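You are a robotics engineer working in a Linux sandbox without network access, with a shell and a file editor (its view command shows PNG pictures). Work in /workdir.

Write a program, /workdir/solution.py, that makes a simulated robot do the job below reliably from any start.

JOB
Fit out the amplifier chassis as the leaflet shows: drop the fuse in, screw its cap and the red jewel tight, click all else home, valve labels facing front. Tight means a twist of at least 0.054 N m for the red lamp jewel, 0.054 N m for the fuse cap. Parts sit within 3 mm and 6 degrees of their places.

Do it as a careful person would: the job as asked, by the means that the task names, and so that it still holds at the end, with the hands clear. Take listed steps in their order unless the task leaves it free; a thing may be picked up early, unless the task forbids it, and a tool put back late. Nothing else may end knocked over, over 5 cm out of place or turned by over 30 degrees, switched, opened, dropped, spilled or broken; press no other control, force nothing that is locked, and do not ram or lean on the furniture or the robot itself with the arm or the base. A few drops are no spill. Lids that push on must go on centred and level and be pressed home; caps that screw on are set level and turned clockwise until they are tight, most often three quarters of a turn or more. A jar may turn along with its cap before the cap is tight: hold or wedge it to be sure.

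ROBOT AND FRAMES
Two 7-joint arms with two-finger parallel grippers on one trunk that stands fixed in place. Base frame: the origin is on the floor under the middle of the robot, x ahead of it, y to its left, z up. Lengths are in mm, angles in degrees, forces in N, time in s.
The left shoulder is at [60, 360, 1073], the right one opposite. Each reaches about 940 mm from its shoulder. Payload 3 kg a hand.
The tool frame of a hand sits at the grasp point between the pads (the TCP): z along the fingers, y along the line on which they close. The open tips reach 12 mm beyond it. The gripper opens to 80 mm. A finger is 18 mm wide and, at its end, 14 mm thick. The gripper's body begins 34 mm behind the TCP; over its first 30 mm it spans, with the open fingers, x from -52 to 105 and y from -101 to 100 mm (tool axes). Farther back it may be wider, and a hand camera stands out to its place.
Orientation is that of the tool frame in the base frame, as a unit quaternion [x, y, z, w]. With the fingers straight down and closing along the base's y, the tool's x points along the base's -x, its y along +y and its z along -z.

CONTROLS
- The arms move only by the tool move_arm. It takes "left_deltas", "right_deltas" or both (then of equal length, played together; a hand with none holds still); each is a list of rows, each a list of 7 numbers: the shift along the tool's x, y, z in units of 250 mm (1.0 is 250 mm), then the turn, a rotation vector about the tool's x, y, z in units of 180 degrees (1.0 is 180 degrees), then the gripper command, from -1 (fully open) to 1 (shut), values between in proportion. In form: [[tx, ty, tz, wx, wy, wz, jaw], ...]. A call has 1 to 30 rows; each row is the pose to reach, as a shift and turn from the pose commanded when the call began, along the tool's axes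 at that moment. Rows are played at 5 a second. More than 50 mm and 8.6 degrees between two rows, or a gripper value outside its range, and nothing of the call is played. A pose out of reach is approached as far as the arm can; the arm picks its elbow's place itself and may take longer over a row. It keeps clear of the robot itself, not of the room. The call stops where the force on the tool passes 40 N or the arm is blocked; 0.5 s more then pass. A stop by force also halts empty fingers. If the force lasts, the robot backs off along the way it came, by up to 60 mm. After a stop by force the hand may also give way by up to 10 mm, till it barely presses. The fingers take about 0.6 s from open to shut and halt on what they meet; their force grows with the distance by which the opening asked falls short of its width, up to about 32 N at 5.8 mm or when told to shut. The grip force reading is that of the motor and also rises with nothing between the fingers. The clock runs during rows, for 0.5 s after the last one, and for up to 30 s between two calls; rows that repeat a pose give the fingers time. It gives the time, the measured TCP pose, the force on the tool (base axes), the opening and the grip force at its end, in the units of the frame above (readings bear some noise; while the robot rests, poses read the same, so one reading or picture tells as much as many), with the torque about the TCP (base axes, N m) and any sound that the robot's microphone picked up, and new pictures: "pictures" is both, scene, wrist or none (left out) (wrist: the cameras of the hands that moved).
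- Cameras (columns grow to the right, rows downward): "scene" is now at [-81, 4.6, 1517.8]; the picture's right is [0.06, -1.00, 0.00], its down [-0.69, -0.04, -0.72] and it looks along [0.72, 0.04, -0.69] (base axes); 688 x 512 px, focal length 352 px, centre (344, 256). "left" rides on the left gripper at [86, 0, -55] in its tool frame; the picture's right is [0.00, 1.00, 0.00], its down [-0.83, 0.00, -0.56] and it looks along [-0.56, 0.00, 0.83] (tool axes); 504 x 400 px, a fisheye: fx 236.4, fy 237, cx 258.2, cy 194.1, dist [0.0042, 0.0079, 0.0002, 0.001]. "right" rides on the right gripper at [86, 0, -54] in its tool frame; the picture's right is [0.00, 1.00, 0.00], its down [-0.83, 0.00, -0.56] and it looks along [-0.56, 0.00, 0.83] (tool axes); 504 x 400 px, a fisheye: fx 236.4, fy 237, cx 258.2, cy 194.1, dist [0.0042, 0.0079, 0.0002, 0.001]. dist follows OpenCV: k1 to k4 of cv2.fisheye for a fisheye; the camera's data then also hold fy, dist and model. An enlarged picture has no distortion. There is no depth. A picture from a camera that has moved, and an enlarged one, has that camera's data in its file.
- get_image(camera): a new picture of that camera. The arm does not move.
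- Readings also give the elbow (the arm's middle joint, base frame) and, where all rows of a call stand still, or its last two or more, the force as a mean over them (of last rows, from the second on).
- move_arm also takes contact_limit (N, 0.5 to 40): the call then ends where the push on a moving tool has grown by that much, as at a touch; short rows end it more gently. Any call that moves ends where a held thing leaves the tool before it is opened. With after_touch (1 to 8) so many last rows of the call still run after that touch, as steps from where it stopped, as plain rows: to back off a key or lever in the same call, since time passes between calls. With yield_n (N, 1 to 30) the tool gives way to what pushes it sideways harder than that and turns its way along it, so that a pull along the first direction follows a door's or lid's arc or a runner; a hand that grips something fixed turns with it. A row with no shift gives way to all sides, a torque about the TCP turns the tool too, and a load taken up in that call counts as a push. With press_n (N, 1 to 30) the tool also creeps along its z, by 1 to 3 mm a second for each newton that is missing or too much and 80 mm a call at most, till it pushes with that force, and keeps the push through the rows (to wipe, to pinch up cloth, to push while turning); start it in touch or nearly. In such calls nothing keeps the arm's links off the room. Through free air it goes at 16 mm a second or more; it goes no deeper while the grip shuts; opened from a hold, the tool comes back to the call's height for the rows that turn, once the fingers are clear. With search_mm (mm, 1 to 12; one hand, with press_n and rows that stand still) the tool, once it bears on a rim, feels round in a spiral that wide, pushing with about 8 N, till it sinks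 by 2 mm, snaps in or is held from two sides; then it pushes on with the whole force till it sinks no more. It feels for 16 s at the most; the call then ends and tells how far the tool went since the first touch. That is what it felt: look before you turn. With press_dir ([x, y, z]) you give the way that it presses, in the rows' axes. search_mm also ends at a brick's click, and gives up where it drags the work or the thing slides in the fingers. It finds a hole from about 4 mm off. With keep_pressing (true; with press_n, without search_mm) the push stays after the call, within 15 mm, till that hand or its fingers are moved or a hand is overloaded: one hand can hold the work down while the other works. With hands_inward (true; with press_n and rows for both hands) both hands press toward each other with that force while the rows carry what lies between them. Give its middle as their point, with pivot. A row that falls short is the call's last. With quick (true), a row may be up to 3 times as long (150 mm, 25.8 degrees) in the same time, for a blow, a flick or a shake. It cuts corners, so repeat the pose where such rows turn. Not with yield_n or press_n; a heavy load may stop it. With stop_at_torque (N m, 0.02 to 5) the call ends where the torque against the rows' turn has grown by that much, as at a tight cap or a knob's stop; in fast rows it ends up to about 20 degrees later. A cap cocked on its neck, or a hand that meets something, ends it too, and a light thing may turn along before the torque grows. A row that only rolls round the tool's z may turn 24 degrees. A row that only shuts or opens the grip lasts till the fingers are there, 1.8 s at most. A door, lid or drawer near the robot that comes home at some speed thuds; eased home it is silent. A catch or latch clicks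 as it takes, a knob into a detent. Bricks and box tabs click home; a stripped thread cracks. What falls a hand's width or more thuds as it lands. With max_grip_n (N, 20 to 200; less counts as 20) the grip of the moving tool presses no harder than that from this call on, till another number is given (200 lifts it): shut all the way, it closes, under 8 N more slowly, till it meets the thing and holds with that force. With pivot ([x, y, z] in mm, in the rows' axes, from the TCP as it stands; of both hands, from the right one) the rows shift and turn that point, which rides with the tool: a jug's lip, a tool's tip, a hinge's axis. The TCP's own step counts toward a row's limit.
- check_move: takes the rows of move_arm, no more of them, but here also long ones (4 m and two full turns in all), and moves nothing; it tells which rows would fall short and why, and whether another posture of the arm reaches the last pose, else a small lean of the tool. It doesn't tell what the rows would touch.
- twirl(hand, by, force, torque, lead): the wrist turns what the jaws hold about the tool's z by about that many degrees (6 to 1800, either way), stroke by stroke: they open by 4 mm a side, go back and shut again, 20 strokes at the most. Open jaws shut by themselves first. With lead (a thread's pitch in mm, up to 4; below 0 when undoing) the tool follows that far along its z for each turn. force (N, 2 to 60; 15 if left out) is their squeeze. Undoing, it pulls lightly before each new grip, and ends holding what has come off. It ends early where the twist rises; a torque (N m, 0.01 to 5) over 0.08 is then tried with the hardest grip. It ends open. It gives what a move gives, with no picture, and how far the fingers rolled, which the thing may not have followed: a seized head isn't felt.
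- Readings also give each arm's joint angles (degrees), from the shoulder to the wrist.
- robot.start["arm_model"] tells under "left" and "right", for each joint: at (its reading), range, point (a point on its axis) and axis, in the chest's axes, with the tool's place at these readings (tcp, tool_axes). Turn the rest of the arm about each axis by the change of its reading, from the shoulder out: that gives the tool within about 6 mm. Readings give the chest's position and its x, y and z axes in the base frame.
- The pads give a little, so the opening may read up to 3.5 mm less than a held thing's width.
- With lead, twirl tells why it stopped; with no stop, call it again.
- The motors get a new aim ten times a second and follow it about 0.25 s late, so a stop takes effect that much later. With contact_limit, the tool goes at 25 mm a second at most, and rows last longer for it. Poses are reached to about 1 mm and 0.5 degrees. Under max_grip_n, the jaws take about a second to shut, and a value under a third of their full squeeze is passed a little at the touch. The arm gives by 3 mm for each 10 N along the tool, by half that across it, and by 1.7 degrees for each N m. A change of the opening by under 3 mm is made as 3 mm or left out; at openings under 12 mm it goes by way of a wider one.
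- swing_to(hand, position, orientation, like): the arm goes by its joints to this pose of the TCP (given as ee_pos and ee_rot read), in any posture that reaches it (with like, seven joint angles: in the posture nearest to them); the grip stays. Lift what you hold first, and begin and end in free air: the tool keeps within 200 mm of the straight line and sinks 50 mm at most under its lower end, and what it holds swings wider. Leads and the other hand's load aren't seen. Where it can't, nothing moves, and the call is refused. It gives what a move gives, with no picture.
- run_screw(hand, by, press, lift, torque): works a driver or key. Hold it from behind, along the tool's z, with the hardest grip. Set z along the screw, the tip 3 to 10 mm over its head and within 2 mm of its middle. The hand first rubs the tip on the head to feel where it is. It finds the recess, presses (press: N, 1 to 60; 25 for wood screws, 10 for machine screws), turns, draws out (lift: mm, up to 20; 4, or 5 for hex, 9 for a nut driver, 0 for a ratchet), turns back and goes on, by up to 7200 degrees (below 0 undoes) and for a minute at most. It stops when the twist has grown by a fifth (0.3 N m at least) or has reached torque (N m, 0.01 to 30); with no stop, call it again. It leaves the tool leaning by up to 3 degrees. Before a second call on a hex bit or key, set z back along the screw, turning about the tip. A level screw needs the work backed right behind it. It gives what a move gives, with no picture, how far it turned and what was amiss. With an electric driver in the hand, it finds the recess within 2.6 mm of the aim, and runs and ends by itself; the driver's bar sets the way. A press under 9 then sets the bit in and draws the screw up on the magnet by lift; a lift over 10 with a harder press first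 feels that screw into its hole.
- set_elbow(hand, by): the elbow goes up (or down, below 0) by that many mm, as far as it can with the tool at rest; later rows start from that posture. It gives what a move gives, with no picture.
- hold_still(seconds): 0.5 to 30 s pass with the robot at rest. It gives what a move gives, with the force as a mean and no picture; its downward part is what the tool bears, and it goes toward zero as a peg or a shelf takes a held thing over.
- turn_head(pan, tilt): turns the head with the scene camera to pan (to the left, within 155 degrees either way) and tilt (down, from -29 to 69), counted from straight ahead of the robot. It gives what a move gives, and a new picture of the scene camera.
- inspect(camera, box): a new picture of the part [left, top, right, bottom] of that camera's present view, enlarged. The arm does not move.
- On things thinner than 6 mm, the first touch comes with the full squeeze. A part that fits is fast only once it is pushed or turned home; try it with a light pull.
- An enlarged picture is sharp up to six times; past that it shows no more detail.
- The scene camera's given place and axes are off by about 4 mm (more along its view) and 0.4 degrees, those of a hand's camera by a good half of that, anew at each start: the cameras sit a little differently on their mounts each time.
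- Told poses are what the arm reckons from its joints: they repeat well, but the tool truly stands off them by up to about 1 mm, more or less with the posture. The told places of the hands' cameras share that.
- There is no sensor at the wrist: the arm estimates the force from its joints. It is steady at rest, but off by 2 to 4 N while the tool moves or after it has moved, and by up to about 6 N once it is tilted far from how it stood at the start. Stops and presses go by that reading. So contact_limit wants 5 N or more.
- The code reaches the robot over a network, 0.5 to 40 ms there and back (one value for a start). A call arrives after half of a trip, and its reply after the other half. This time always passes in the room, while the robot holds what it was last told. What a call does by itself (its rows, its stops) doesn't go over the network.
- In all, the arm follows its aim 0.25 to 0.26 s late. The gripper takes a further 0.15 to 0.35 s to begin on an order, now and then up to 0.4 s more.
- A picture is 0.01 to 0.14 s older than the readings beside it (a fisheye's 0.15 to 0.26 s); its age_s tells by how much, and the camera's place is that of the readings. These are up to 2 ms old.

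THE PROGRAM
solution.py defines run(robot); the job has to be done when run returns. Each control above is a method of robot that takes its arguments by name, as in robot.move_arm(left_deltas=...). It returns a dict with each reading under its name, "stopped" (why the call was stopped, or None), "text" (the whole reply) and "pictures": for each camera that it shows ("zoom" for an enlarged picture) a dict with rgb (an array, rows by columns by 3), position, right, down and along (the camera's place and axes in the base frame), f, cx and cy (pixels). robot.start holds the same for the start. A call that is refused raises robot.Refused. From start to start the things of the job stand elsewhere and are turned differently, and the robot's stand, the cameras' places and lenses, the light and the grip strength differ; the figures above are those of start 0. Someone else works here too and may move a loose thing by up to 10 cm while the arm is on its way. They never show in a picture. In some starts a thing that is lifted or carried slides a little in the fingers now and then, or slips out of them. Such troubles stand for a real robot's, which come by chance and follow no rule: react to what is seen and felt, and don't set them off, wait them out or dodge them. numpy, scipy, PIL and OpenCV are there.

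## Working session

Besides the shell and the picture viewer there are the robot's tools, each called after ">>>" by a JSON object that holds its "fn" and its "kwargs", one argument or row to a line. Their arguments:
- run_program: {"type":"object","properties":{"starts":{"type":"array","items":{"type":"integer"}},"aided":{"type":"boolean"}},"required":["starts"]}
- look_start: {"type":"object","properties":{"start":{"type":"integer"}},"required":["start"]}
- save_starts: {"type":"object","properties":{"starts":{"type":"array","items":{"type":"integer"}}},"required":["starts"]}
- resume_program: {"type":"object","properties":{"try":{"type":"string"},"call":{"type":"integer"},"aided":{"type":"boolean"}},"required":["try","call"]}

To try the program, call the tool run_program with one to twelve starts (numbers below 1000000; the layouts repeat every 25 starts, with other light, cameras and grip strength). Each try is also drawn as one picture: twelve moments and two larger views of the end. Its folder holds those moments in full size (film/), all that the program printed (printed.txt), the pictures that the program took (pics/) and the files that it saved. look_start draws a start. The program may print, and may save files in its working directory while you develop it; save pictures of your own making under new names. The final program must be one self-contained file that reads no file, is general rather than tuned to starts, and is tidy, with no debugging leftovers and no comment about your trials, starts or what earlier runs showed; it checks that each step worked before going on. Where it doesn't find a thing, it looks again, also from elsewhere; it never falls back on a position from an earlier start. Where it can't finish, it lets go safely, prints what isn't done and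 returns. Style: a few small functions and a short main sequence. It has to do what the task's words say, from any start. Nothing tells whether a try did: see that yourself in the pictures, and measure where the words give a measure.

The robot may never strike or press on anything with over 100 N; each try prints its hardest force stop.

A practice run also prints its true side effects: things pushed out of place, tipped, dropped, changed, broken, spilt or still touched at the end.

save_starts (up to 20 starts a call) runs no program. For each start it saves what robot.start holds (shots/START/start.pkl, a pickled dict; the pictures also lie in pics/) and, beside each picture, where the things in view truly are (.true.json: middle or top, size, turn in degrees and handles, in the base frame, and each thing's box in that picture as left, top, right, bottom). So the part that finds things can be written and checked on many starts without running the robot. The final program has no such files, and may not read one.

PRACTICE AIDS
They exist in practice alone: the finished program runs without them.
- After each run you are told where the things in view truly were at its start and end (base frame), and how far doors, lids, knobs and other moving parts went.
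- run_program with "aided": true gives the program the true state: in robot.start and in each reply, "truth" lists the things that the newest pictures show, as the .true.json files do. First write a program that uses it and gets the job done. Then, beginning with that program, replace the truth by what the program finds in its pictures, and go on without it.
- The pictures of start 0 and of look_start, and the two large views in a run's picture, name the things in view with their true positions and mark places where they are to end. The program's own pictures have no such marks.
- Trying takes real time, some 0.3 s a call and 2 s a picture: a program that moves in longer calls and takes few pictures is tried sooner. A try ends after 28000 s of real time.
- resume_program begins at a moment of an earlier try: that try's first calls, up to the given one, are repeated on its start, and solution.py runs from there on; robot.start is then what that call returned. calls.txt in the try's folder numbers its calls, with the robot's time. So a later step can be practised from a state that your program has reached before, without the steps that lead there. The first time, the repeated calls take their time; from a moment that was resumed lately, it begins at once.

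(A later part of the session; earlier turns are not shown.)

>>> {"fn": "run_program", "kwargs": {
  "starts": [413,417,503,507,509,513,515,517,519,521,522,524],
  "aided": false
}}

```text
start 413: the program ran to its end; ended at 1379 s after 848 calls; force stops 1, the hardest at 40 N; side effects: none; picture: runs/052_start413/film.png
truly, at the start (base frame, mm): cartridge fuse middle [599.0, -230.0, 762.0], turned -91.0 degrees; small valve middle [652.0, 587.0, 776.0], turned -100.0 degrees; small valve middle [641.0, 526.0, 776.0], turned -100.0 degrees; small valve middle [630.0, 465.0, 776.0], turned -100.0 degrees; black based valve middle [736.0, 572.0, 802.0], turned -100.0 degrees; black based valve middle [725.0, 511.0, 802.0], turned -100.0 degrees; rectifier valve middle [714.0, 450.0, 808.0], turned -100.0 degrees; screening can middle [684.0, -103.0, 776.0], turned -91.0 degrees; screening can middle [683.0, -167.0, 776.0], turned -91.0 degrees; screening can middle [682.0, -231.0, 776.0], turned -91.0 degrees; blue smoothing capacitor middle [751.0, -128.0, 777.0], turned -91.0 degrees; blue smoothing capacitor middle [749.0, -208.0, 777.0], turned -91.0 degrees; amplifier knob middle [591.0, -97.0, 754.0], turned -91.0 degrees; amplifier knob middle [636.0, -144.0, 754.0], turned -91.0 degrees; red lamp jewel middle [587.0, -169.0, 758.0], turned -91.0 degrees; fuse cap middle [635.0, -196.0, 758.0], turned -91.0 degrees
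truly, at the end (base frame, mm): cartridge fuse middle [747.0, 4.0, 811.0], turned -97.0 degrees; small valve middle [802.0, 339.0, 824.0], turned -91.0 degrees; small valve middle [802.0, 274.0, 824.0], turned -90.0 degrees; small valve middle [803.0, 209.0, 824.0], turned -88.0 degrees; black based valve middle [877.0, 254.0, 850.0], turned -90.0 degrees; black based valve middle [877.0, 182.0, 850.0], turned -90.0 degrees; rectifier valve middle [877.0, 106.0, 857.0], turned -90.0 degrees; screening can middle [803.0, 209.0, 827.0], turned -75.0 degrees; screening can middle [802.0, 274.0, 827.0], turned -91.0 degrees; screening can middle [802.0, 339.0, 827.0], turned -91.0 degrees; blue smoothing capacitor middle [803.0, 131.0, 827.0], turned -107.0 degrees; blue smoothing capacitor middle [799.0, 61.0, 827.0], turned -90.0 degrees; amplifier knob middle [742.0, 239.0, 806.0], turned -91.0 degrees; amplifier knob middle [742.0, 306.0, 806.0], turned -91.0 degrees; red lamp jewel middle [740.0, 86.0, 810.0], turned -78.0 degrees; fuse cap middle [747.0, 3.0, 819.0], turned -91.0 degrees
Trouble: the blue smoothing capacitor is not where it was

start 417: the program ran to its end; ended at 1668 s after 1058 calls; force stops 2, the hardest at 43 N; side effects: none; picture: runs/052_start417/film.png
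truly, at the start (base frame, mm): small valve middle [741.0, 579.0, 776.0], turned -94.0 degrees; small valve middle [736.0, 517.0, 776.0], turned -94.0 degrees; small valve middle [732.0, 455.0, 776.0], turned -94.0 degrees; black based valve middle [826.0, 572.0, 802.0], turned -94.0 degrees; black based valve middle [821.0, 510.0, 802.0], turned -94.0 degrees; rectifier valve middle [816.0, 448.0, 808.0], turned -94.0 degrees; screening can middle [819.0, -109.0, 776.0], turned -89.0 degrees; screening can middle [820.0, -173.0, 776.0], turned -89.0 degrees; screening can middle [821.0, -237.0, 776.0], turned -89.0 degrees; blue smoothing capacitor middle [887.0, -132.0, 777.0], turned -89.0 degrees; blue smoothing capacitor middle [887.0, -212.0, 777.0], turned -89.0 degrees; amplifier knob middle [726.0, -106.0, 754.0], turned -89.0 degrees; amplifier knob middle [772.0, -151.0, 754.0], turned -89.0 degrees; red lamp jewel middle [724.0, -178.0, 758.0], turned -89.0 degrees; fuse cap middle [772.0, -203.0, 758.0], turned -89.0 degrees; chassis parts tray middle [812.0, -173.0, 749.0], turned -89.0 degrees
truly, at the end (base frame, mm): small valve middle [911.0, 341.0, 824.0], turned -90.0 degrees; small valve middle [910.0, 276.0, 824.0], turned -90.0 degrees; small valve middle [910.0, 211.0, 824.0], turned -92.0 degrees; black based valve middle [984.0, 254.0, 850.0], turned -91.0 degrees; black based valve middle [983.0, 182.0, 850.0], turned -91.0 degrees; rectifier valve middle [982.0, 106.0, 856.0], turned -91.0 degrees; screening can middle [909.0, 211.0, 827.0], turned -138.0 degrees; screening can middle [910.0, 276.0, 827.0], turned -90.0 degrees; screening can middle [911.0, 341.0, 827.0], turned -89.0 degrees; blue smoothing capacitor middle [908.0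, 133.0, 827.0], turned -90.0 degrees; blue smoothing capacitor middle [903.0, 63.0, 827.0], turned -90.0 degrees; amplifier knob middle [850.0, 242.0, 806.0], turned -122.0 degrees; amplifier knob middle [851.0, 309.0, 806.0], turned -90.0 degrees; red lamp jewel middle [845.0, 89.0, 810.0], turned -87.0 degrees; fuse cap middle [851.0, 6.0, 819.0], turned -86.0 degrees; hand microphone middle [534.0, 619.0, 774.0], turned 94.0 degrees

start 503: the program ran to its end; ended at 1398 s after 892 calls; force stops 2, the hardest at 40 N; side effects: none; picture: runs/052_start503/film.png
truly, at the start (base frame, mm): cartridge fuse middle [602.0, -233.0, 762.0], turned -92.0 degrees; small valve middle [650.0, 578.0, 776.0], turned -93.0 degrees; small valve middle [647.0, 516.0, 776.0], turned -93.0 degrees; small valve middle [644.0, 454.0, 776.0], turned -93.0 degrees; black based valve middle [735.0, 573.0, 802.0], turned -93.0 degrees; black based valve middle [732.0, 511.0, 802.0], turned -93.0 degrees; rectifier valve middle [729.0, 449.0, 808.0], turned -93.0 degrees; screening can middle [690.0, -108.0, 776.0], turned -92.0 degrees; screening can middle [688.0, -172.0, 776.0], turned -92.0 degrees; screening can middle [685.0, -236.0, 776.0], turned -92.0 degrees; blue smoothing capacitor middle [756.0, -135.0, 777.0], turned -92.0 degrees; blue smoothing capacitor middle [753.0, -215.0, 777.0], turned -92.0 degrees; amplifier knob middle [598.0, -101.0, 754.0], turned -92.0 degrees; amplifier knob middle [641.0, -148.0, 754.0], turned -92.0 degrees; red lamp jewel middle [592.0, -172.0, 758.0], turned -92.0 degrees; fuse cap middle [639.0, -200.0, 758.0], turned -92.0 degrees
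truly, at the end (base frame, mm): small valve middle [811.0, 341.0, 824.0], turned -90.0 degrees; small valve middle [811.0, 276.0, 824.0], turned -89.0 degrees; small valve middle [810.0, 211.0, 824.0], turned -90.0 degrees; black based valve middle [884.0, 255.0, 850.0], turned -90.0 degrees; black based valve middle [884.0, 183.0, 850.0], turned -90.0 degrees; rectifier valve middle [883.0, 107.0, 856.0], turned -89.0 degrees; screening can middle [810.0, 211.0, 827.0], turned -76.0 degrees; screening can middle [810.0, 276.0, 827.0], turned -93.0 degrees; screening can middle [811.0, 341.0, 827.0], turned -93.0 degrees; blue smoothing capacitor middle [809.0, 133.0, 827.0], turned -109.0 degrees; blue smoothing capacitor middle [805.0, 63.0, 827.0], turned -93.0 degrees; amplifier knob middle [750.0, 242.0, 806.0], turned -93.0 degrees; amplifier knob middle [751.0, 309.0, 806.0], turned -93.0 degrees; red lamp jewel middle [746.0, 89.0, 810.0], turned -95.0 degrees; fuse cap middle [752.0, 6.0, 819.0], turned -93.0 degrees; hand microphone middle [434.0, 619.0, 774.0], turned 94.0 degrees

start 507: the program ran to its end; ended at 1277 s after 809 calls; force stops 1, the hardest at 49 N; side effects: none; picture: runs/052_start507/film.png
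truly, at the start (base frame, mm): cartridge fuse middle [618.0, -188.0, 762.0], turned -90.0 degrees; small valve middle [638.0, 635.0, 776.0], turned -86.0 degrees; small valve middle [643.0, 573.0, 776.0], turned -86.0 degrees; small valve middle [648.0, 511.0, 776.0], turned -86.0 degrees; black based valve middle [723.0, 641.0, 802.0], turned -86.0 degrees; black based valve middle [728.0, 579.0, 802.0], turned -86.0 degrees; rectifier valve middle [732.0, 517.0, 808.0], turned -86.0 degrees; screening can middle [702.0, -61.0, 776.0], turned -90.0 degrees; screening can middle [701.0, -125.0, 776.0], turned -90.0 degrees; screening can middle [701.0, -189.0, 776.0], turned -90.0 degrees; blue smoothing capacitor middle [769.0, -85.0, 777.0], turned -90.0 degrees; blue smoothing capacitor middle [768.0, -165.0, 777.0], turned -90.0 degrees; amplifier knob middle [609.0, -56.0, 754.0], turned -90.0 degrees; amplifier knob middle [654.0, -103.0, 754.0], turned -90.0 degrees; red lamp jewel middle [605.0, -128.0, 758.0], turned -90.0 degrees; fuse cap middle [653.0, -155.0, 758.0], turned -90.0 degrees
truly, at the end (base frame, mm): cartridge fuse middle [749.0, 51.0, 811.0], turned -90.0 degrees; small valve middle [803.0, 387.0, 824.0], turned -90.0 degrees; small valve middle [803.0, 322.0, 824.0], turned -91.0 degrees; small valve middle [804.0, 257.0, 824.0], turned -91.0 degrees; black based valve middle [878.0, 301.0, 850.0], turned -89.0 degrees; black based valve middle [878.0, 229.0, 850.0], turned -90.0 degrees; rectifier valve middle [879.0, 154.0, 856.0], turned -89.0 degrees; screening can middle [804.0, 257.0, 827.0], turned -74.0 degrees; screening can middle [803.0, 322.0, 827.0], turned -90.0 degrees; screening can middle [803.0, 387.0, 827.0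], turned -74.0 degrees; blue smoothing capacitor middle [804.0, 179.0, 827.0], turned -76.0 degrees; blue smoothing capacitor middle [801.0, 109.0, 827.0], turned -90.0 degrees; amplifier knob middle [744.0, 287.0, 806.0], turned -90.0 degrees; amplifier knob middle [743.0, 354.0, 806.0], turned -90.0 degrees; red lamp jewel middle [742.0, 134.0, 810.0], turned -92.0 degrees; fuse cap middle [749.0, 51.0, 819.0], turned -91.0 degrees

start 509: the program ran to its end; ended at 1347 s after 843 calls; force stops 1, the hardest at 40 N; side effects: none; picture: runs/052_start509/film.png
truly, at the start (base frame, mm): cartridge fuse middle [627.0, -253.0, 762.0], turned -89.0 degrees; small valve middle [628.0, 574.0, 776.0], turned -87.0 degrees; small valve middle [632.0, 512.0, 776.0], turned -87.0 degrees; small valve middle [635.0, 450.0, 776.0], turned -87.0 degrees; black based valve middle [713.0, 578.0, 802.0], turned -87.0 degrees; black based valve middle [717.0, 516.0, 802.0], turned -87.0 degrees; rectifier valve middle [720.0, 454.0, 808.0], turned -87.0 degrees; screening can middle [708.0, -124.0, 776.0], turned -89.0 degrees; screening can middle [709.0, -188.0, 776.0], turned -89.0 degrees; screening can middle [710.0, -252.0, 776.0], turned -89.0 degrees; blue smoothing capacitor middle [776.0, -147.0, 777.0], turned -89.0 degrees; blue smoothing capacitor middle [776.0, -227.0, 777.0], turned -89.0 degrees; amplifier knob middle [615.0, -121.0, 754.0], turned -89.0 degrees; amplifier knob middle [661.0, -166.0, 754.0], turned -89.0 degrees; red lamp jewel middle [613.0, -193.0, 758.0], turned -89.0 degrees; fuse cap middle [661.0, -218.0, 758.0], turned -89.0 degrees
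truly, at the end (base frame, mm): cartridge fuse middle [749.0, 1.0, 811.0], turned -97.0 degrees; small valve middle [803.0, 337.0, 824.0], turned -90.0 degrees; small valve middle [804.0, 272.0, 824.0], turned -89.0 degrees; small valve middle [804.0, 207.0, 824.0], turned -89.0 degrees; black based valve middle [878.0, 252.0, 850.0], turned -89.0 degrees; black based valve middle [878.0, 180.0, 850.0], turned -89.0 degrees; rectifier valve middle [879.0, 104.0, 856.0], turned -90.0 degrees; screening can middle [804.0, 207.0, 827.0], turned -25.0 degrees; screening can middle [804.0, 272.0, 827.0], turned -74.0 degrees; screening can middle [803.0, 337.0, 827.0], turned -89.0 degrees; blue smoothing capacitor middle [805.0, 129.0, 827.0], turned -73.0 degrees; blue smoothing capacitor middle [801.0, 59.0, 827.0], turned -89.0 degrees; amplifier knob middle [744.0, 237.0, 806.0], turned -89.0 degrees; amplifier knob middle [743.0, 304.0, 806.0], turned -89.0 degrees; red lamp jewel middle [742.0, 84.0, 810.0], turned -85.0 degrees; fuse cap middle [750.0, 1.0, 819.0], turned -85.0 degrees

start 513: the program ran to its end; ended at 1343 s after 839 calls; force stops 3, the hardest at 40 N; side effects: none; picture: runs/052_start513/film.png
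truly, at the start (base frame, mm): cartridge fuse middle [599.0, -230.0, 762.0], turned -91.0 degrees; small valve middle [652.0, 587.0, 776.0], turned -100.0 degrees; small valve middle [641.0, 526.0, 776.0], turned -100.0 degrees; small valve middle [630.0, 465.0, 776.0], turned -100.0 degrees; black based valve middle [736.0, 572.0, 802.0], turned -100.0 degrees; black based valve middle [725.0, 511.0, 802.0], turned -100.0 degrees; rectifier valve middle [714.0, 450.0, 808.0], turned -100.0 degrees; screening can middle [684.0, -103.0, 776.0], turned -91.0 degrees; screening can middle [683.0, -167.0, 776.0], turned -91.0 degrees; screening can middle [682.0, -231.0, 776.0], turned -91.0 degrees; blue smoothing capacitor middle [751.0, -128.0, 777.0], turned -91.0 degrees; blue smoothing capacitor middle [749.0, -208.0, 777.0], turned -91.0 degrees; amplifier knob middle [591.0, -97.0, 754.0], turned -91.0 degrees; amplifier knob middle [636.0, -144.0, 754.0], turned -91.0 degrees; red lamp jewel middle [587.0, -169.0, 758.0], turned -91.0 degrees; fuse cap middle [635.0, -196.0, 758.0], turned -91.0 degrees
truly, at the end (base frame, mm): cartridge fuse middle [752.0, 3.0, 811.0], turned -97.0 degrees; small valve middle [808.0, 339.0, 824.0], turned -90.0 degrees; small valve middle [808.0, 274.0, 824.0], turned -90.0 degrees; small valve middle [808.0, 209.0, 824.0], turned -89.0 degrees; black based valve middle [882.0, 253.0, 850.0], turned -89.0 degrees; black based valve middle [882.0, 181.0, 850.0], turned -90.0 degrees; rectifier valve middle [882.0, 105.0, 856.0], turned -89.0 degrees; screening can middle [808.0, 209.0, 827.0], turned -74.0 degrees; screening can middle [808.0, 274.0, 827.0], turned -91.0 degrees; screening can middle [808.0, 339.0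, 827.0], turned -91.0 degrees; blue smoothing capacitor middle [809.0, 131.0, 827.0], turned -75.0 degrees; blue smoothing capacitor middle [804.0, 61.0, 827.0], turned -90.0 degrees; amplifier knob middle [748.0, 239.0, 806.0], turned -58.0 degrees; amplifier knob middle [748.0, 306.0, 806.0], turned -91.0 degrees; red lamp jewel middle [745.0, 86.0, 810.0], turned -93.0 degrees; fuse cap middle [753.0, 3.0, 819.0], turned -89.0 degrees

start 515: the program ran to its end; ended at 1397 s after 893 calls; force stops 2, the hardest at 40 N; side effects: none; picture: runs/052_start515/film.png
truly, at the start (base frame, mm): small valve middle [636.0, 630.0, 776.0], turned -92.0 degrees; small valve middle [634.0, 568.0, 776.0], turned -92.0 degrees; small valve middle [632.0, 506.0, 776.0], turned -92.0 degrees; black based valve middle [721.0, 627.0, 802.0], turned -92.0 degrees; black based valve middle [719.0, 565.0, 802.0], turned -92.0 degrees; rectifier valve middle [717.0, 503.0, 808.0], turned -92.0 degrees; screening can middle [710.0, -61.0, 776.0], turned -86.0 degrees; screening can middle [714.0, -125.0, 776.0], turned -86.0 degrees; screening can middle [719.0, -189.0, 776.0], turned -86.0 degrees; blue smoothing capacitor middle [778.0, -80.0, 777.0], turned -86.0 degrees; blue smoothing capacitor middle [784.0, -160.0, 777.0], turned -86.0 degrees; amplifier knob middle [617.0, -63.0, 754.0], turned -86.0 degrees; amplifier knob middle [665.0, -106.0, 754.0], turned -86.0 degrees; red lamp jewel middle [619.0, -135.0, 758.0], turned -86.0 degrees; fuse cap middle [668.0, -158.0, 758.0], turned -86.0 degrees; chassis parts tray middle [706.0, -125.0, 749.0], turned -86.0 degrees
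truly, at the end (base frame, mm): small valve middle [811.0, 393.0, 824.0], turned -91.0 degrees; small valve middle [809.0, 328.0, 824.0], turned -92.0 degrees; small valve middle [808.0, 263.0, 824.0], turned -90.0 degrees; black based valve middle [883.0, 305.0, 850.0], turned -91.0 degrees; black based valve middle [881.0, 233.0, 850.0], turned -91.0 degrees; rectifier valve middle [879.0, 157.0, 856.0], turned -91.0 degrees; screening can middle [808.0, 263.0, 827.0], turned -87.0 degrees; screening can middle [809.0, 328.0, 827.0], turned -72.0 degrees; screening can middle [811.0, 393.0, 827.0], turned -87.0 degrees; blue smoothing capacitor middle [806.0, 185.0, 827.0], turned -135.0 degrees; blue smoothing capacitor middle [800.0, 115.0, 827.0], turned -87.0 degrees; amplifier knob middle [748.0, 294.0, 806.0], turned -87.0 degrees; amplifier knob middle [750.0, 361.0, 806.0], turned -86.0 degrees; red lamp jewel middle [742.0, 141.0, 810.0], turned -79.0 degrees; fuse cap middle [747.0, 58.0, 819.0], turned -83.0 degrees; hand microphone middle [433.0, 670.0, 774.0], turned 94.0 degrees

start 517: the program ran to its end; ended at 1746 s after 1106 calls; force stops 1, the hardest at 40 N; side effects: none; picture: runs/052_start517/film.png
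truly, at the start (base frame, mm): small valve middle [741.0, 579.0, 776.0], turned -94.0 degrees; small valve middle [736.0, 517.0, 776.0], turned -94.0 degrees; small valve middle [731.0, 455.0, 776.0], turned -94.0 degrees; black based valve middle [826.0, 572.0, 802.0], turned -94.0 degrees; black based valve middle [821.0, 511.0, 802.0], turned -94.0 degrees; rectifier valve middle [816.0, 449.0, 808.0], turned -94.0 degrees; screening can middle [819.0, -108.0, 776.0], turned -89.0 degrees; screening can middle [820.0, -172.0, 776.0], turned -89.0 degrees; screening can middle [821.0, -236.0, 776.0], turned -89.0 degrees; blue smoothing capacitor middle [887.0, -132.0, 777.0], turned -89.0 degrees; blue smoothing capacitor middle [888.0, -212.0, 777.0], turned -89.0 degrees; amplifier knob middle [726.0, -105.0, 754.0], turned -89.0 degrees; amplifier knob middle [772.0, -151.0, 754.0], turned -89.0 degrees; red lamp jewel middle [724.0, -177.0, 758.0], turned -89.0 degrees; fuse cap middle [772.0, -203.0, 758.0], turned -89.0 degrees; chassis parts tray middle [812.0, -172.0, 749.0], turned -89.0 degrees
truly, at the end (base frame, mm): small valve middle [905.0, 341.0, 824.0], turned -90.0 degrees; small valve middle [905.0, 276.0, 824.0], turned -90.0 degrees; small valve middle [904.0, 211.0, 824.0], turned -89.0 degrees; black based valve middle [978.0, 254.0, 850.0], turned -91.0 degrees; black based valve middle [978.0, 182.0, 850.0], turned -92.0 degrees; rectifier valve middle [977.0, 106.0, 857.0], turned -90.0 degrees; screening can middle [904.0, 211.0, 827.0], turned -138.0 degrees; screening can middle [904.0, 276.0, 827.0], turned -90.0 degrees; screening can middle [905.0, 341.0, 827.0], turned -89.0 degrees; blue smoothing capacitor middle [903.0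, 133.0, 827.0], turned -105.0 degrees; blue smoothing capacitor middle [899.0, 63.0, 827.0], turned -90.0 degrees; amplifier knob middle [844.0, 241.0, 806.0], turned -90.0 degrees; amplifier knob middle [845.0, 308.0, 806.0], turned -75.0 degrees; red lamp jewel middle [840.0, 88.0, 810.0], turned -70.0 degrees; fuse cap middle [846.0, 5.0, 819.0], turned -78.0 degrees; hand microphone middle [533.0, 620.0, 774.0], turned 94.0 degrees

start 519: the program ran to its end; ended at 1299 s after 797 calls; force stops 0; side effects: none; picture: runs/052_start519/film.png
truly, at the start (base frame, mm): cartridge fuse middle [627.0, -188.0, 762.0], turned -92.0 degrees; small valve middle [663.0, 616.0, 776.0], turned -92.0 degrees; small valve middle [661.0, 554.0, 776.0], turned -92.0 degrees; small valve middle [659.0, 492.0, 776.0], turned -92.0 degrees; black based valve middle [748.0, 613.0, 802.0], turned -92.0 degrees; black based valve middle [746.0, 551.0, 802.0], turned -92.0 degrees; rectifier valve middle [744.0, 489.0, 808.0], turned -92.0 degrees; screening can middle [714.0, -62.0, 776.0], turned -92.0 degrees; screening can middle [712.0, -126.0, 776.0], turned -92.0 degrees; screening can middle [710.0, -190.0, 776.0], turned -92.0 degrees; blue smoothing capacitor middle [780.0, -88.0, 777.0], turned -92.0 degrees; blue smoothing capacitor middle [777.0, -168.0, 777.0], turned -92.0 degrees; amplifier knob middle [621.0, -55.0, 754.0], turned -92.0 degrees; amplifier knob middle [664.0, -103.0, 754.0], turned -92.0 degrees; red lamp jewel middle [616.0, -127.0, 758.0], turned -92.0 degrees; fuse cap middle [663.0, -155.0, 758.0], turned -92.0 degrees
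truly, at the end (base frame, mm): small valve middle [806.0, 386.0, 824.0], turned -90.0 degrees; small valve middle [804.0, 321.0, 824.0], turned -92.0 degrees; small valve middle [802.0, 256.0, 824.0], turned -92.0 degrees; black based valve middle [877.0, 298.0, 850.0], turned -92.0 degrees; black based valve middle [875.0, 226.0, 850.0], turned -92.0 degrees; rectifier valve middle [872.0, 150.0, 856.0], turned -91.0 degrees; screening can middle [801.0, 256.0, 827.0], turned -93.0 degrees; screening can middle [804.0, 321.0, 827.0], turned -77.0 degrees; screening can middle [806.0, 386.0, 827.0], turned -77.0 degrees; blue smoothing capacitor middle [799.0, 178.0, 827.0], turned -141.0 degrees; blue smoothing capacitor middle [793.0, 109.0, 827.0], turned -93.0 degrees; amplifier knob middle [742.0, 288.0, 806.0], turned -108.0 degrees; amplifier knob middle [745.0, 355.0, 806.0], turned -94.0 degrees; red lamp jewel middle [735.0, 135.0, 810.0], turned -87.0 degrees; fuse cap middle [739.0, 52.0, 819.0], turned -89.0 degrees; hand microphone middle [434.0, 669.0, 774.0], turned 94.0 degrees

start 521: the program ran to its end; ended at 1609 s after 1016 calls; force stops 3, the hardest at 40 N; side effects: none; picture: runs/052_start521/film.png
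truly, at the start (base frame, mm): small valve middle [705.0, 635.0, 776.0], turned -88.0 degrees; small valve middle [707.0, 573.0, 776.0], turned -88.0 degrees; small valve middle [709.0, 511.0, 776.0], turned -88.0 degrees; black based valve middle [790.0, 637.0, 802.0], turned -88.0 degrees; black based valve middle [792.0, 575.0, 802.0], turned -88.0 degrees; rectifier valve middle [794.0, 513.0, 808.0], turned -88.0 degrees; screening can middle [780.0, -67.0, 776.0], turned -86.0 degrees; screening can middle [785.0, -130.0, 776.0], turned -86.0 degrees; screening can middle [790.0, -194.0, 776.0], turned -86.0 degrees; blue smoothing capacitor middle [849.0, -86.0, 777.0], turned -86.0 degrees; blue smoothing capacitor middle [855.0, -165.0, 777.0], turned -86.0 degrees; amplifier knob middle [687.0, -69.0, 754.0], turned -86.0 degrees; amplifier knob middle [735.0, -112.0, 754.0], turned -86.0 degrees; red lamp jewel middle [689.0, -141.0, 758.0], turned -86.0 degrees; fuse cap middle [739.0, -164.0, 758.0], turned -86.0 degrees; chassis parts tray middle [777.0, -131.0, 749.0], turned -86.0 degrees
truly, at the end (base frame, mm): small valve middle [863.0, 391.0, 824.0], turned -90.0 degrees; small valve middle [862.0, 326.0, 824.0], turned -90.0 degrees; small valve middle [862.0, 261.0, 824.0], turned -90.0 degrees; black based valve middle [936.0, 305.0, 850.0], turned -89.0 degrees; black based valve middle [936.0, 233.0, 850.0], turned -90.0 degrees; rectifier valve middle [936.0, 157.0, 856.0], turned -90.0 degrees; screening can middle [862.0, 261.0, 827.0], turned -117.0 degrees; screening can middle [862.0, 326.0, 827.0], turned -84.0 degrees; screening can middle [863.0, 391.0, 827.0], turned -85.0 degrees; blue smoothing capacitor middle [862.0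, 183.0, 827.0], turned -70.0 degrees; blue smoothing capacitor middle [857.0, 113.0, 827.0], turned -86.0 degrees; amplifier knob middle [802.0, 292.0, 806.0], turned -86.0 degrees; amplifier knob middle [802.0, 359.0, 806.0], turned -85.0 degrees; red lamp jewel middle [799.0, 139.0, 810.0], turned -83.0 degrees; fuse cap middle [805.0, 56.0, 819.0], turned -83.0 degrees; hand microphone middle [483.0, 670.0, 774.0], turned 94.0 degrees

start 522: the program ran to its end; ended at 1275 s after 793 calls; force stops 3, the hardest at 43 N; side effects: none; picture: runs/052_start522/film.png
truly, at the start (base frame, mm): small valve middle [631.0, 625.0, 776.0], turned -85.0 degrees; small valve middle [636.0, 563.0, 776.0], turned -85.0 degrees; small valve middle [642.0, 501.0, 776.0], turned -85.0 degrees; black based valve middle [716.0, 632.0, 802.0], turned -85.0 degrees; black based valve middle [721.0, 571.0, 802.0], turned -85.0 degrees; rectifier valve middle [726.0, 509.0, 808.0], turned -85.0 degrees; screening can middle [717.0, -52.0, 776.0], turned -88.0 degrees; screening can middle [719.0, -116.0, 776.0], turned -88.0 degrees; screening can middle [721.0, -180.0, 776.0], turned -88.0 degrees; blue smoothing capacitor middle [785.0, -74.0, 777.0], turned -88.0 degrees; blue smoothing capacitor middle [787.0, -154.0, 777.0], turned -88.0 degrees; amplifier knob middle [624.0, -51.0, 754.0], turned -88.0 degrees; amplifier knob middle [670.0, -96.0, 754.0], turned -88.0 degrees; red lamp jewel middle [623.0, -123.0, 758.0], turned -88.0 degrees; fuse cap middle [672.0, -148.0, 758.0], turned -88.0 degrees; chassis parts tray middle [711.0, -117.0, 749.0], turned -88.0 degrees
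truly, at the end (base frame, mm): small valve middle [800.0, 389.0, 824.0], turned -91.0 degrees; small valve middle [799.0, 324.0, 824.0], turned -90.0 degrees; small valve middle [799.0, 259.0, 824.0], turned -91.0 degrees; black based valve middle [873.0, 303.0, 850.0], turned -90.0 degrees; black based valve middle [873.0, 231.0, 850.0], turned -91.0 degrees; rectifier valve middle [873.0, 155.0, 857.0], turned -90.0 degrees; screening can middle [799.0, 259.0, 827.0], turned -74.0 degrees; screening can middle [799.0, 324.0, 827.0], turned -74.0 degrees; screening can middle [799.0, 389.0, 827.0], turned -56.0 degrees; blue smoothing capacitor middle [799.0, 181.0, 827.0], turned -122.0 degrees; blue smoothing capacitor middle [795.0, 111.0, 827.0], turned -88.0 degrees; amplifier knob middle [739.0, 290.0, 806.0], turned -88.0 degrees; amplifier knob middle [739.0, 357.0, 806.0], turned -88.0 degrees; red lamp jewel middle [736.0, 137.0, 810.0], turned -89.0 degrees; fuse cap middle [742.0, 54.0, 819.0], turned -84.0 degrees; hand microphone middle [434.0, 669.0, 774.0], turned 94.0 degrees

start 524: the program ran to its end; ended at 1929 s after 1219 calls; force stops 3, the hardest at 40 N; side effects: none; picture: runs/052_start524/film.png
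truly, at the start (base frame, mm): small valve middle [736.0, 610.0, 776.0], turned -87.0 degrees; small valve middle [739.0, 548.0, 776.0], turned -87.0 degrees; small valve middle [742.0, 486.0, 776.0], turned -87.0 degrees; black based valve middle [821.0, 614.0, 802.0], turned -87.0 degrees; black based valve middle [824.0, 552.0, 802.0], turned -87.0 degrees; rectifier valve middle [827.0, 490.0, 808.0], turned -87.0 degrees; screening can middle [805.0, -67.0, 776.0], turned -91.0 degrees; screening can middle [804.0, -131.0, 776.0], turned -91.0 degrees; screening can middle [803.0, -195.0, 776.0], turned -91.0 degrees; blue smoothing capacitor middle [871.0, -91.0, 777.0], turned -91.0 degrees; blue smoothing capacitor middle [871.0, -171.0, 777.0], turned -91.0 degrees; amplifier knob middle [646.0, -149.0, 748.0], turned 92.0 degrees; amplifier knob middle [756.0, -108.0, 754.0], turned -91.0 degrees; red lamp jewel middle [708.0, -134.0, 758.0], turned -91.0 degrees; fuse cap middle [756.0, -160.0, 758.0], turned -91.0 degrees; chassis parts tray middle [796.0, -131.0, 749.0], turned -91.0 degrees
truly, at the end (base frame, mm): small valve middle [911.0, 384.0, 824.0], turned -89.0 degrees; small valve middle [911.0, 319.0, 824.0], turned -90.0 degrees; small valve middle [911.0, 254.0, 824.0], turned -90.0 degrees; black based valve middle [985.0, 298.0, 850.0], turned -90.0 degrees; black based valve middle [985.0, 226.0, 850.0], turned -89.0 degrees; rectifier valve middle [985.0, 150.0, 856.0], turned -89.0 degrees; screening can middle [911.0, 254.0, 827.0], turned -135.0 degrees; screening can middle [911.0, 319.0, 827.0], turned -91.0 degrees; screening can middle [911.0, 384.0, 827.0], turned -91.0 degrees; blue smoothing capacitor middle [911.0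, 177.0, 827.0], turned -91.0 degrees; blue smoothing capacitor middle [907.0, 106.0, 827.0], turned -91.0 degrees; amplifier knob middle [851.0, 352.0, 806.0], turned 91.0 degrees; amplifier knob middle [851.0, 285.0, 806.0], turned -108.0 degrees; red lamp jewel middle [848.0, 132.0, 810.0], turned -91.0 degrees; fuse cap middle [855.0, 48.0, 819.0], turned -84.0 degrees; hand microphone middle [533.0, 670.0, 774.0], turned 94.0 degrees
Trouble: the amplifier knob is out of reach
```

```bash
cd /workdir && md5sum solution.py runs/052_start524/solution.py && grep -nE "note\(|keep\(|truth|open\(|imwrite|pickle" solution.py; grep -c "Not done" runs/052_start*/printed.txt | tr '\n' ' '; cat > /tmp/chk.py <<'E'
import numpy as np
# order: 3 small valves, 2 black valves, rectifier, 2 capacitors, tone knob, volume knob, jewel, cap; then the six valve turns
seats=np.array([(-12,168),(-12,103),(-12,38),(62,82),(62,10),(62,-66),(-12,-40),(-16,-110),(-72,68),(-72,135),(-75,-85),(-68,-168)])@[1,1j]
T={413:"802 339 802 274 803 209 877 254 877 182 877 106 803 131 799 61 742 239 742 306 740 86 747 3|91 90 88 90 90 90",
417:"911 341 910 276 910 211 984 254 983 182 982 106 908 133 903 63 850 242 851 309 845 89 851 6|90 90 92 91 91 91",
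503:"811 341 811 276 810 211 884 255 884 183 883 107 809 133 805 63 750 242 751 309 746 89 752 6|90 89 90 90 90 89",
507:"803 387 803 322 804 257 878 301 878 229 879 154 804 179 801 109 744 287 743 354 742 134 749 51|90 91 91 89 90 89",
509:"803 337 804 272 804 207 878 252 878 180 879 104 805 129 801 59 744 237 743 304 742 84 750 1|90 89 89 89 89 90",
513:"808 339 808 274 808 209 882 253 882 181 882 105 809 131 804 61 748 239 748 306 745 86 753 3|90 90 89 89 90 89",
515:"811 393 809 328 808 263 883 305 881 233 879 157 806 185 800 115 748 294 750 361 742 141 747 58|91 92 90 91 91 91",
517:"905 341 905 276 904 211 978 254 978 182 977 106 903 133 899 63 844 241 845 308 840 88 846 5|90 90 89 91 92 90",
519:"806 386 804 321 802 256 877 298 875 226 872 150 799 178 793 109 742 288 745 355 735 135 739 52|90 92 92 92 92 91",
521:"863 391 862 326 862 261 936 305 936 233 936 157 862 183 857 113 802 292 802 359 799 139 805 56|90 90 90 89 90 90",
522:"800 389 799 324 799 259 873 303 873 231 873 155 799 181 795 111 739 290 739 357 736 137 742 54|91 90 91 90 91 90",
524:"911 384 911 319 911 254 985 298 985 226 985 150 911 177 907 106 851 285 851 352 848 132 855 48|89 90 90 90 89 89"}
print()
for k,t in T.items():
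    p,y=t.split('|'); p=np.array(p.split(),float).reshape(-1,2)@[1,1j]; y=-np.array(y.split(),float)
    a=seats-seats.mean(); r=np.exp(1j*np.angle(np.vdot(a,p)))
    print(k,'worst mm',round(abs(p-p.mean()-r*a).max(),1),'worst label deg',round(abs(y+90-np.angle(r,deg=True)).max(),1))
E
python3 /tmp/chk.py
```

```text
983cfc43da3e8565a4318b218c109acb  solution.py
983cfc43da3e8565a4318b218c109acb  runs/052_start524/solution.py
runs/052_start413/printed.txt:0 runs/052_start417/printed.txt:0 runs/052_start503/printed.txt:0 runs/052_start507/printed.txt:0 runs/052_start509/printed.txt:0 runs/052_start513/printed.txt:0 runs/052_start515/printed.txt:0 runs/052_start517/printed.txt:0 runs/052_start519/printed.txt:0 runs/052_start521/printed.txt:0 runs/052_start522/printed.txt:0 runs/052_start524/printed.txt:0 
413 worst mm 0.8 worst label deg 1.8
417 worst mm 0.6 worst label deg 1.2
503 worst mm 0.6 worst label deg 1.5
507 worst mm 0.6 worst label deg 1.3
509 worst mm 0.5 worst label deg 0.5
513 worst mm 0.8 worst label deg 0.9
515 worst mm 0.5 worst label deg 1.3
517 worst mm 0.5 worst label deg 1.5
519 worst mm 0.7 worst label deg 1.8
521 worst mm 0.6 worst label deg 1.3
522 worst mm 0.6 worst label deg 0.8
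524 worst mm 0.7 worst label deg 1.1
```

View /workdir/runs/052_start524/film.png

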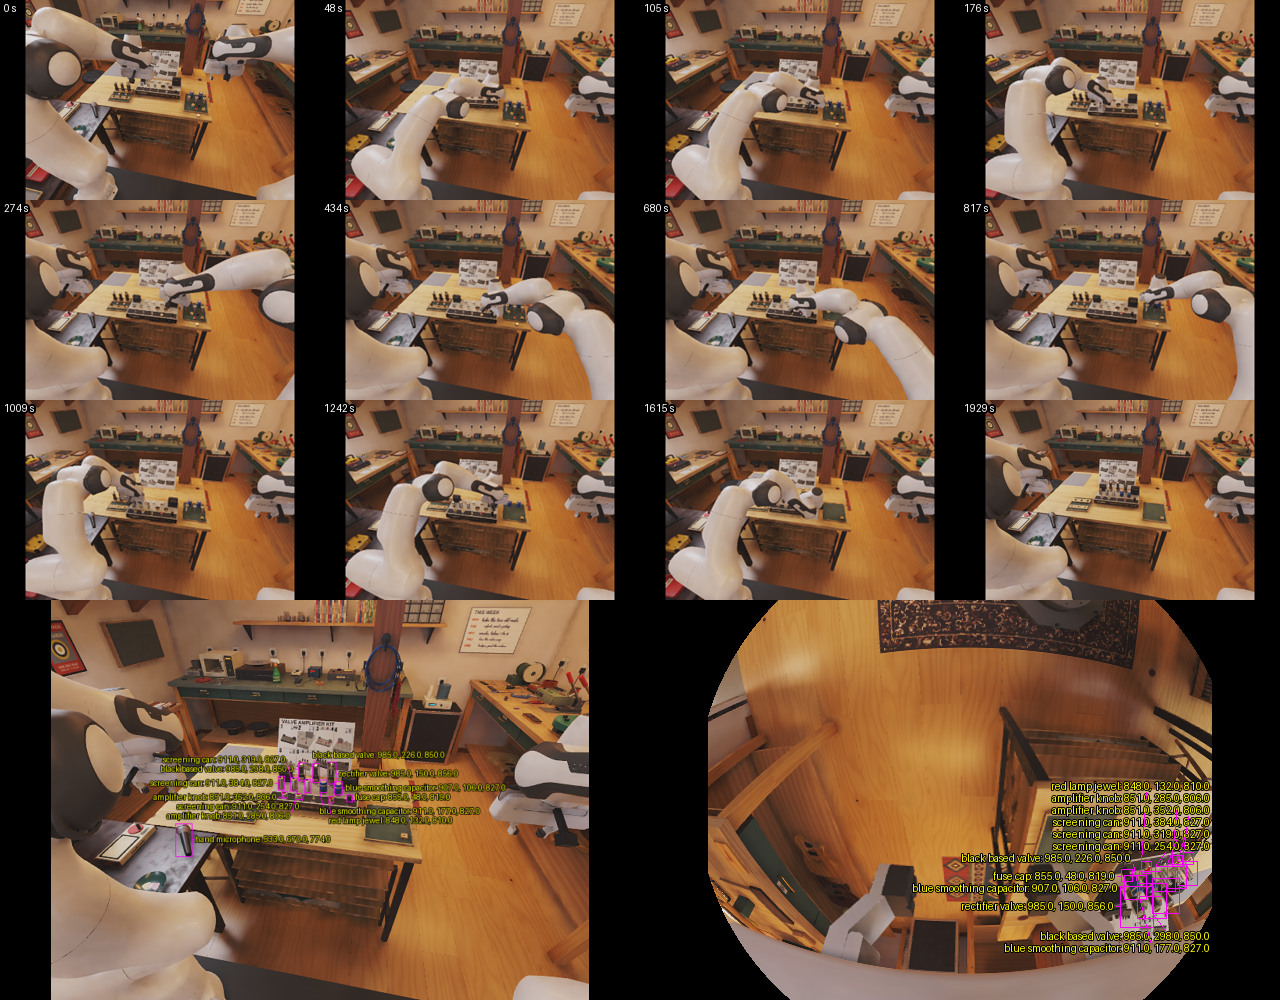

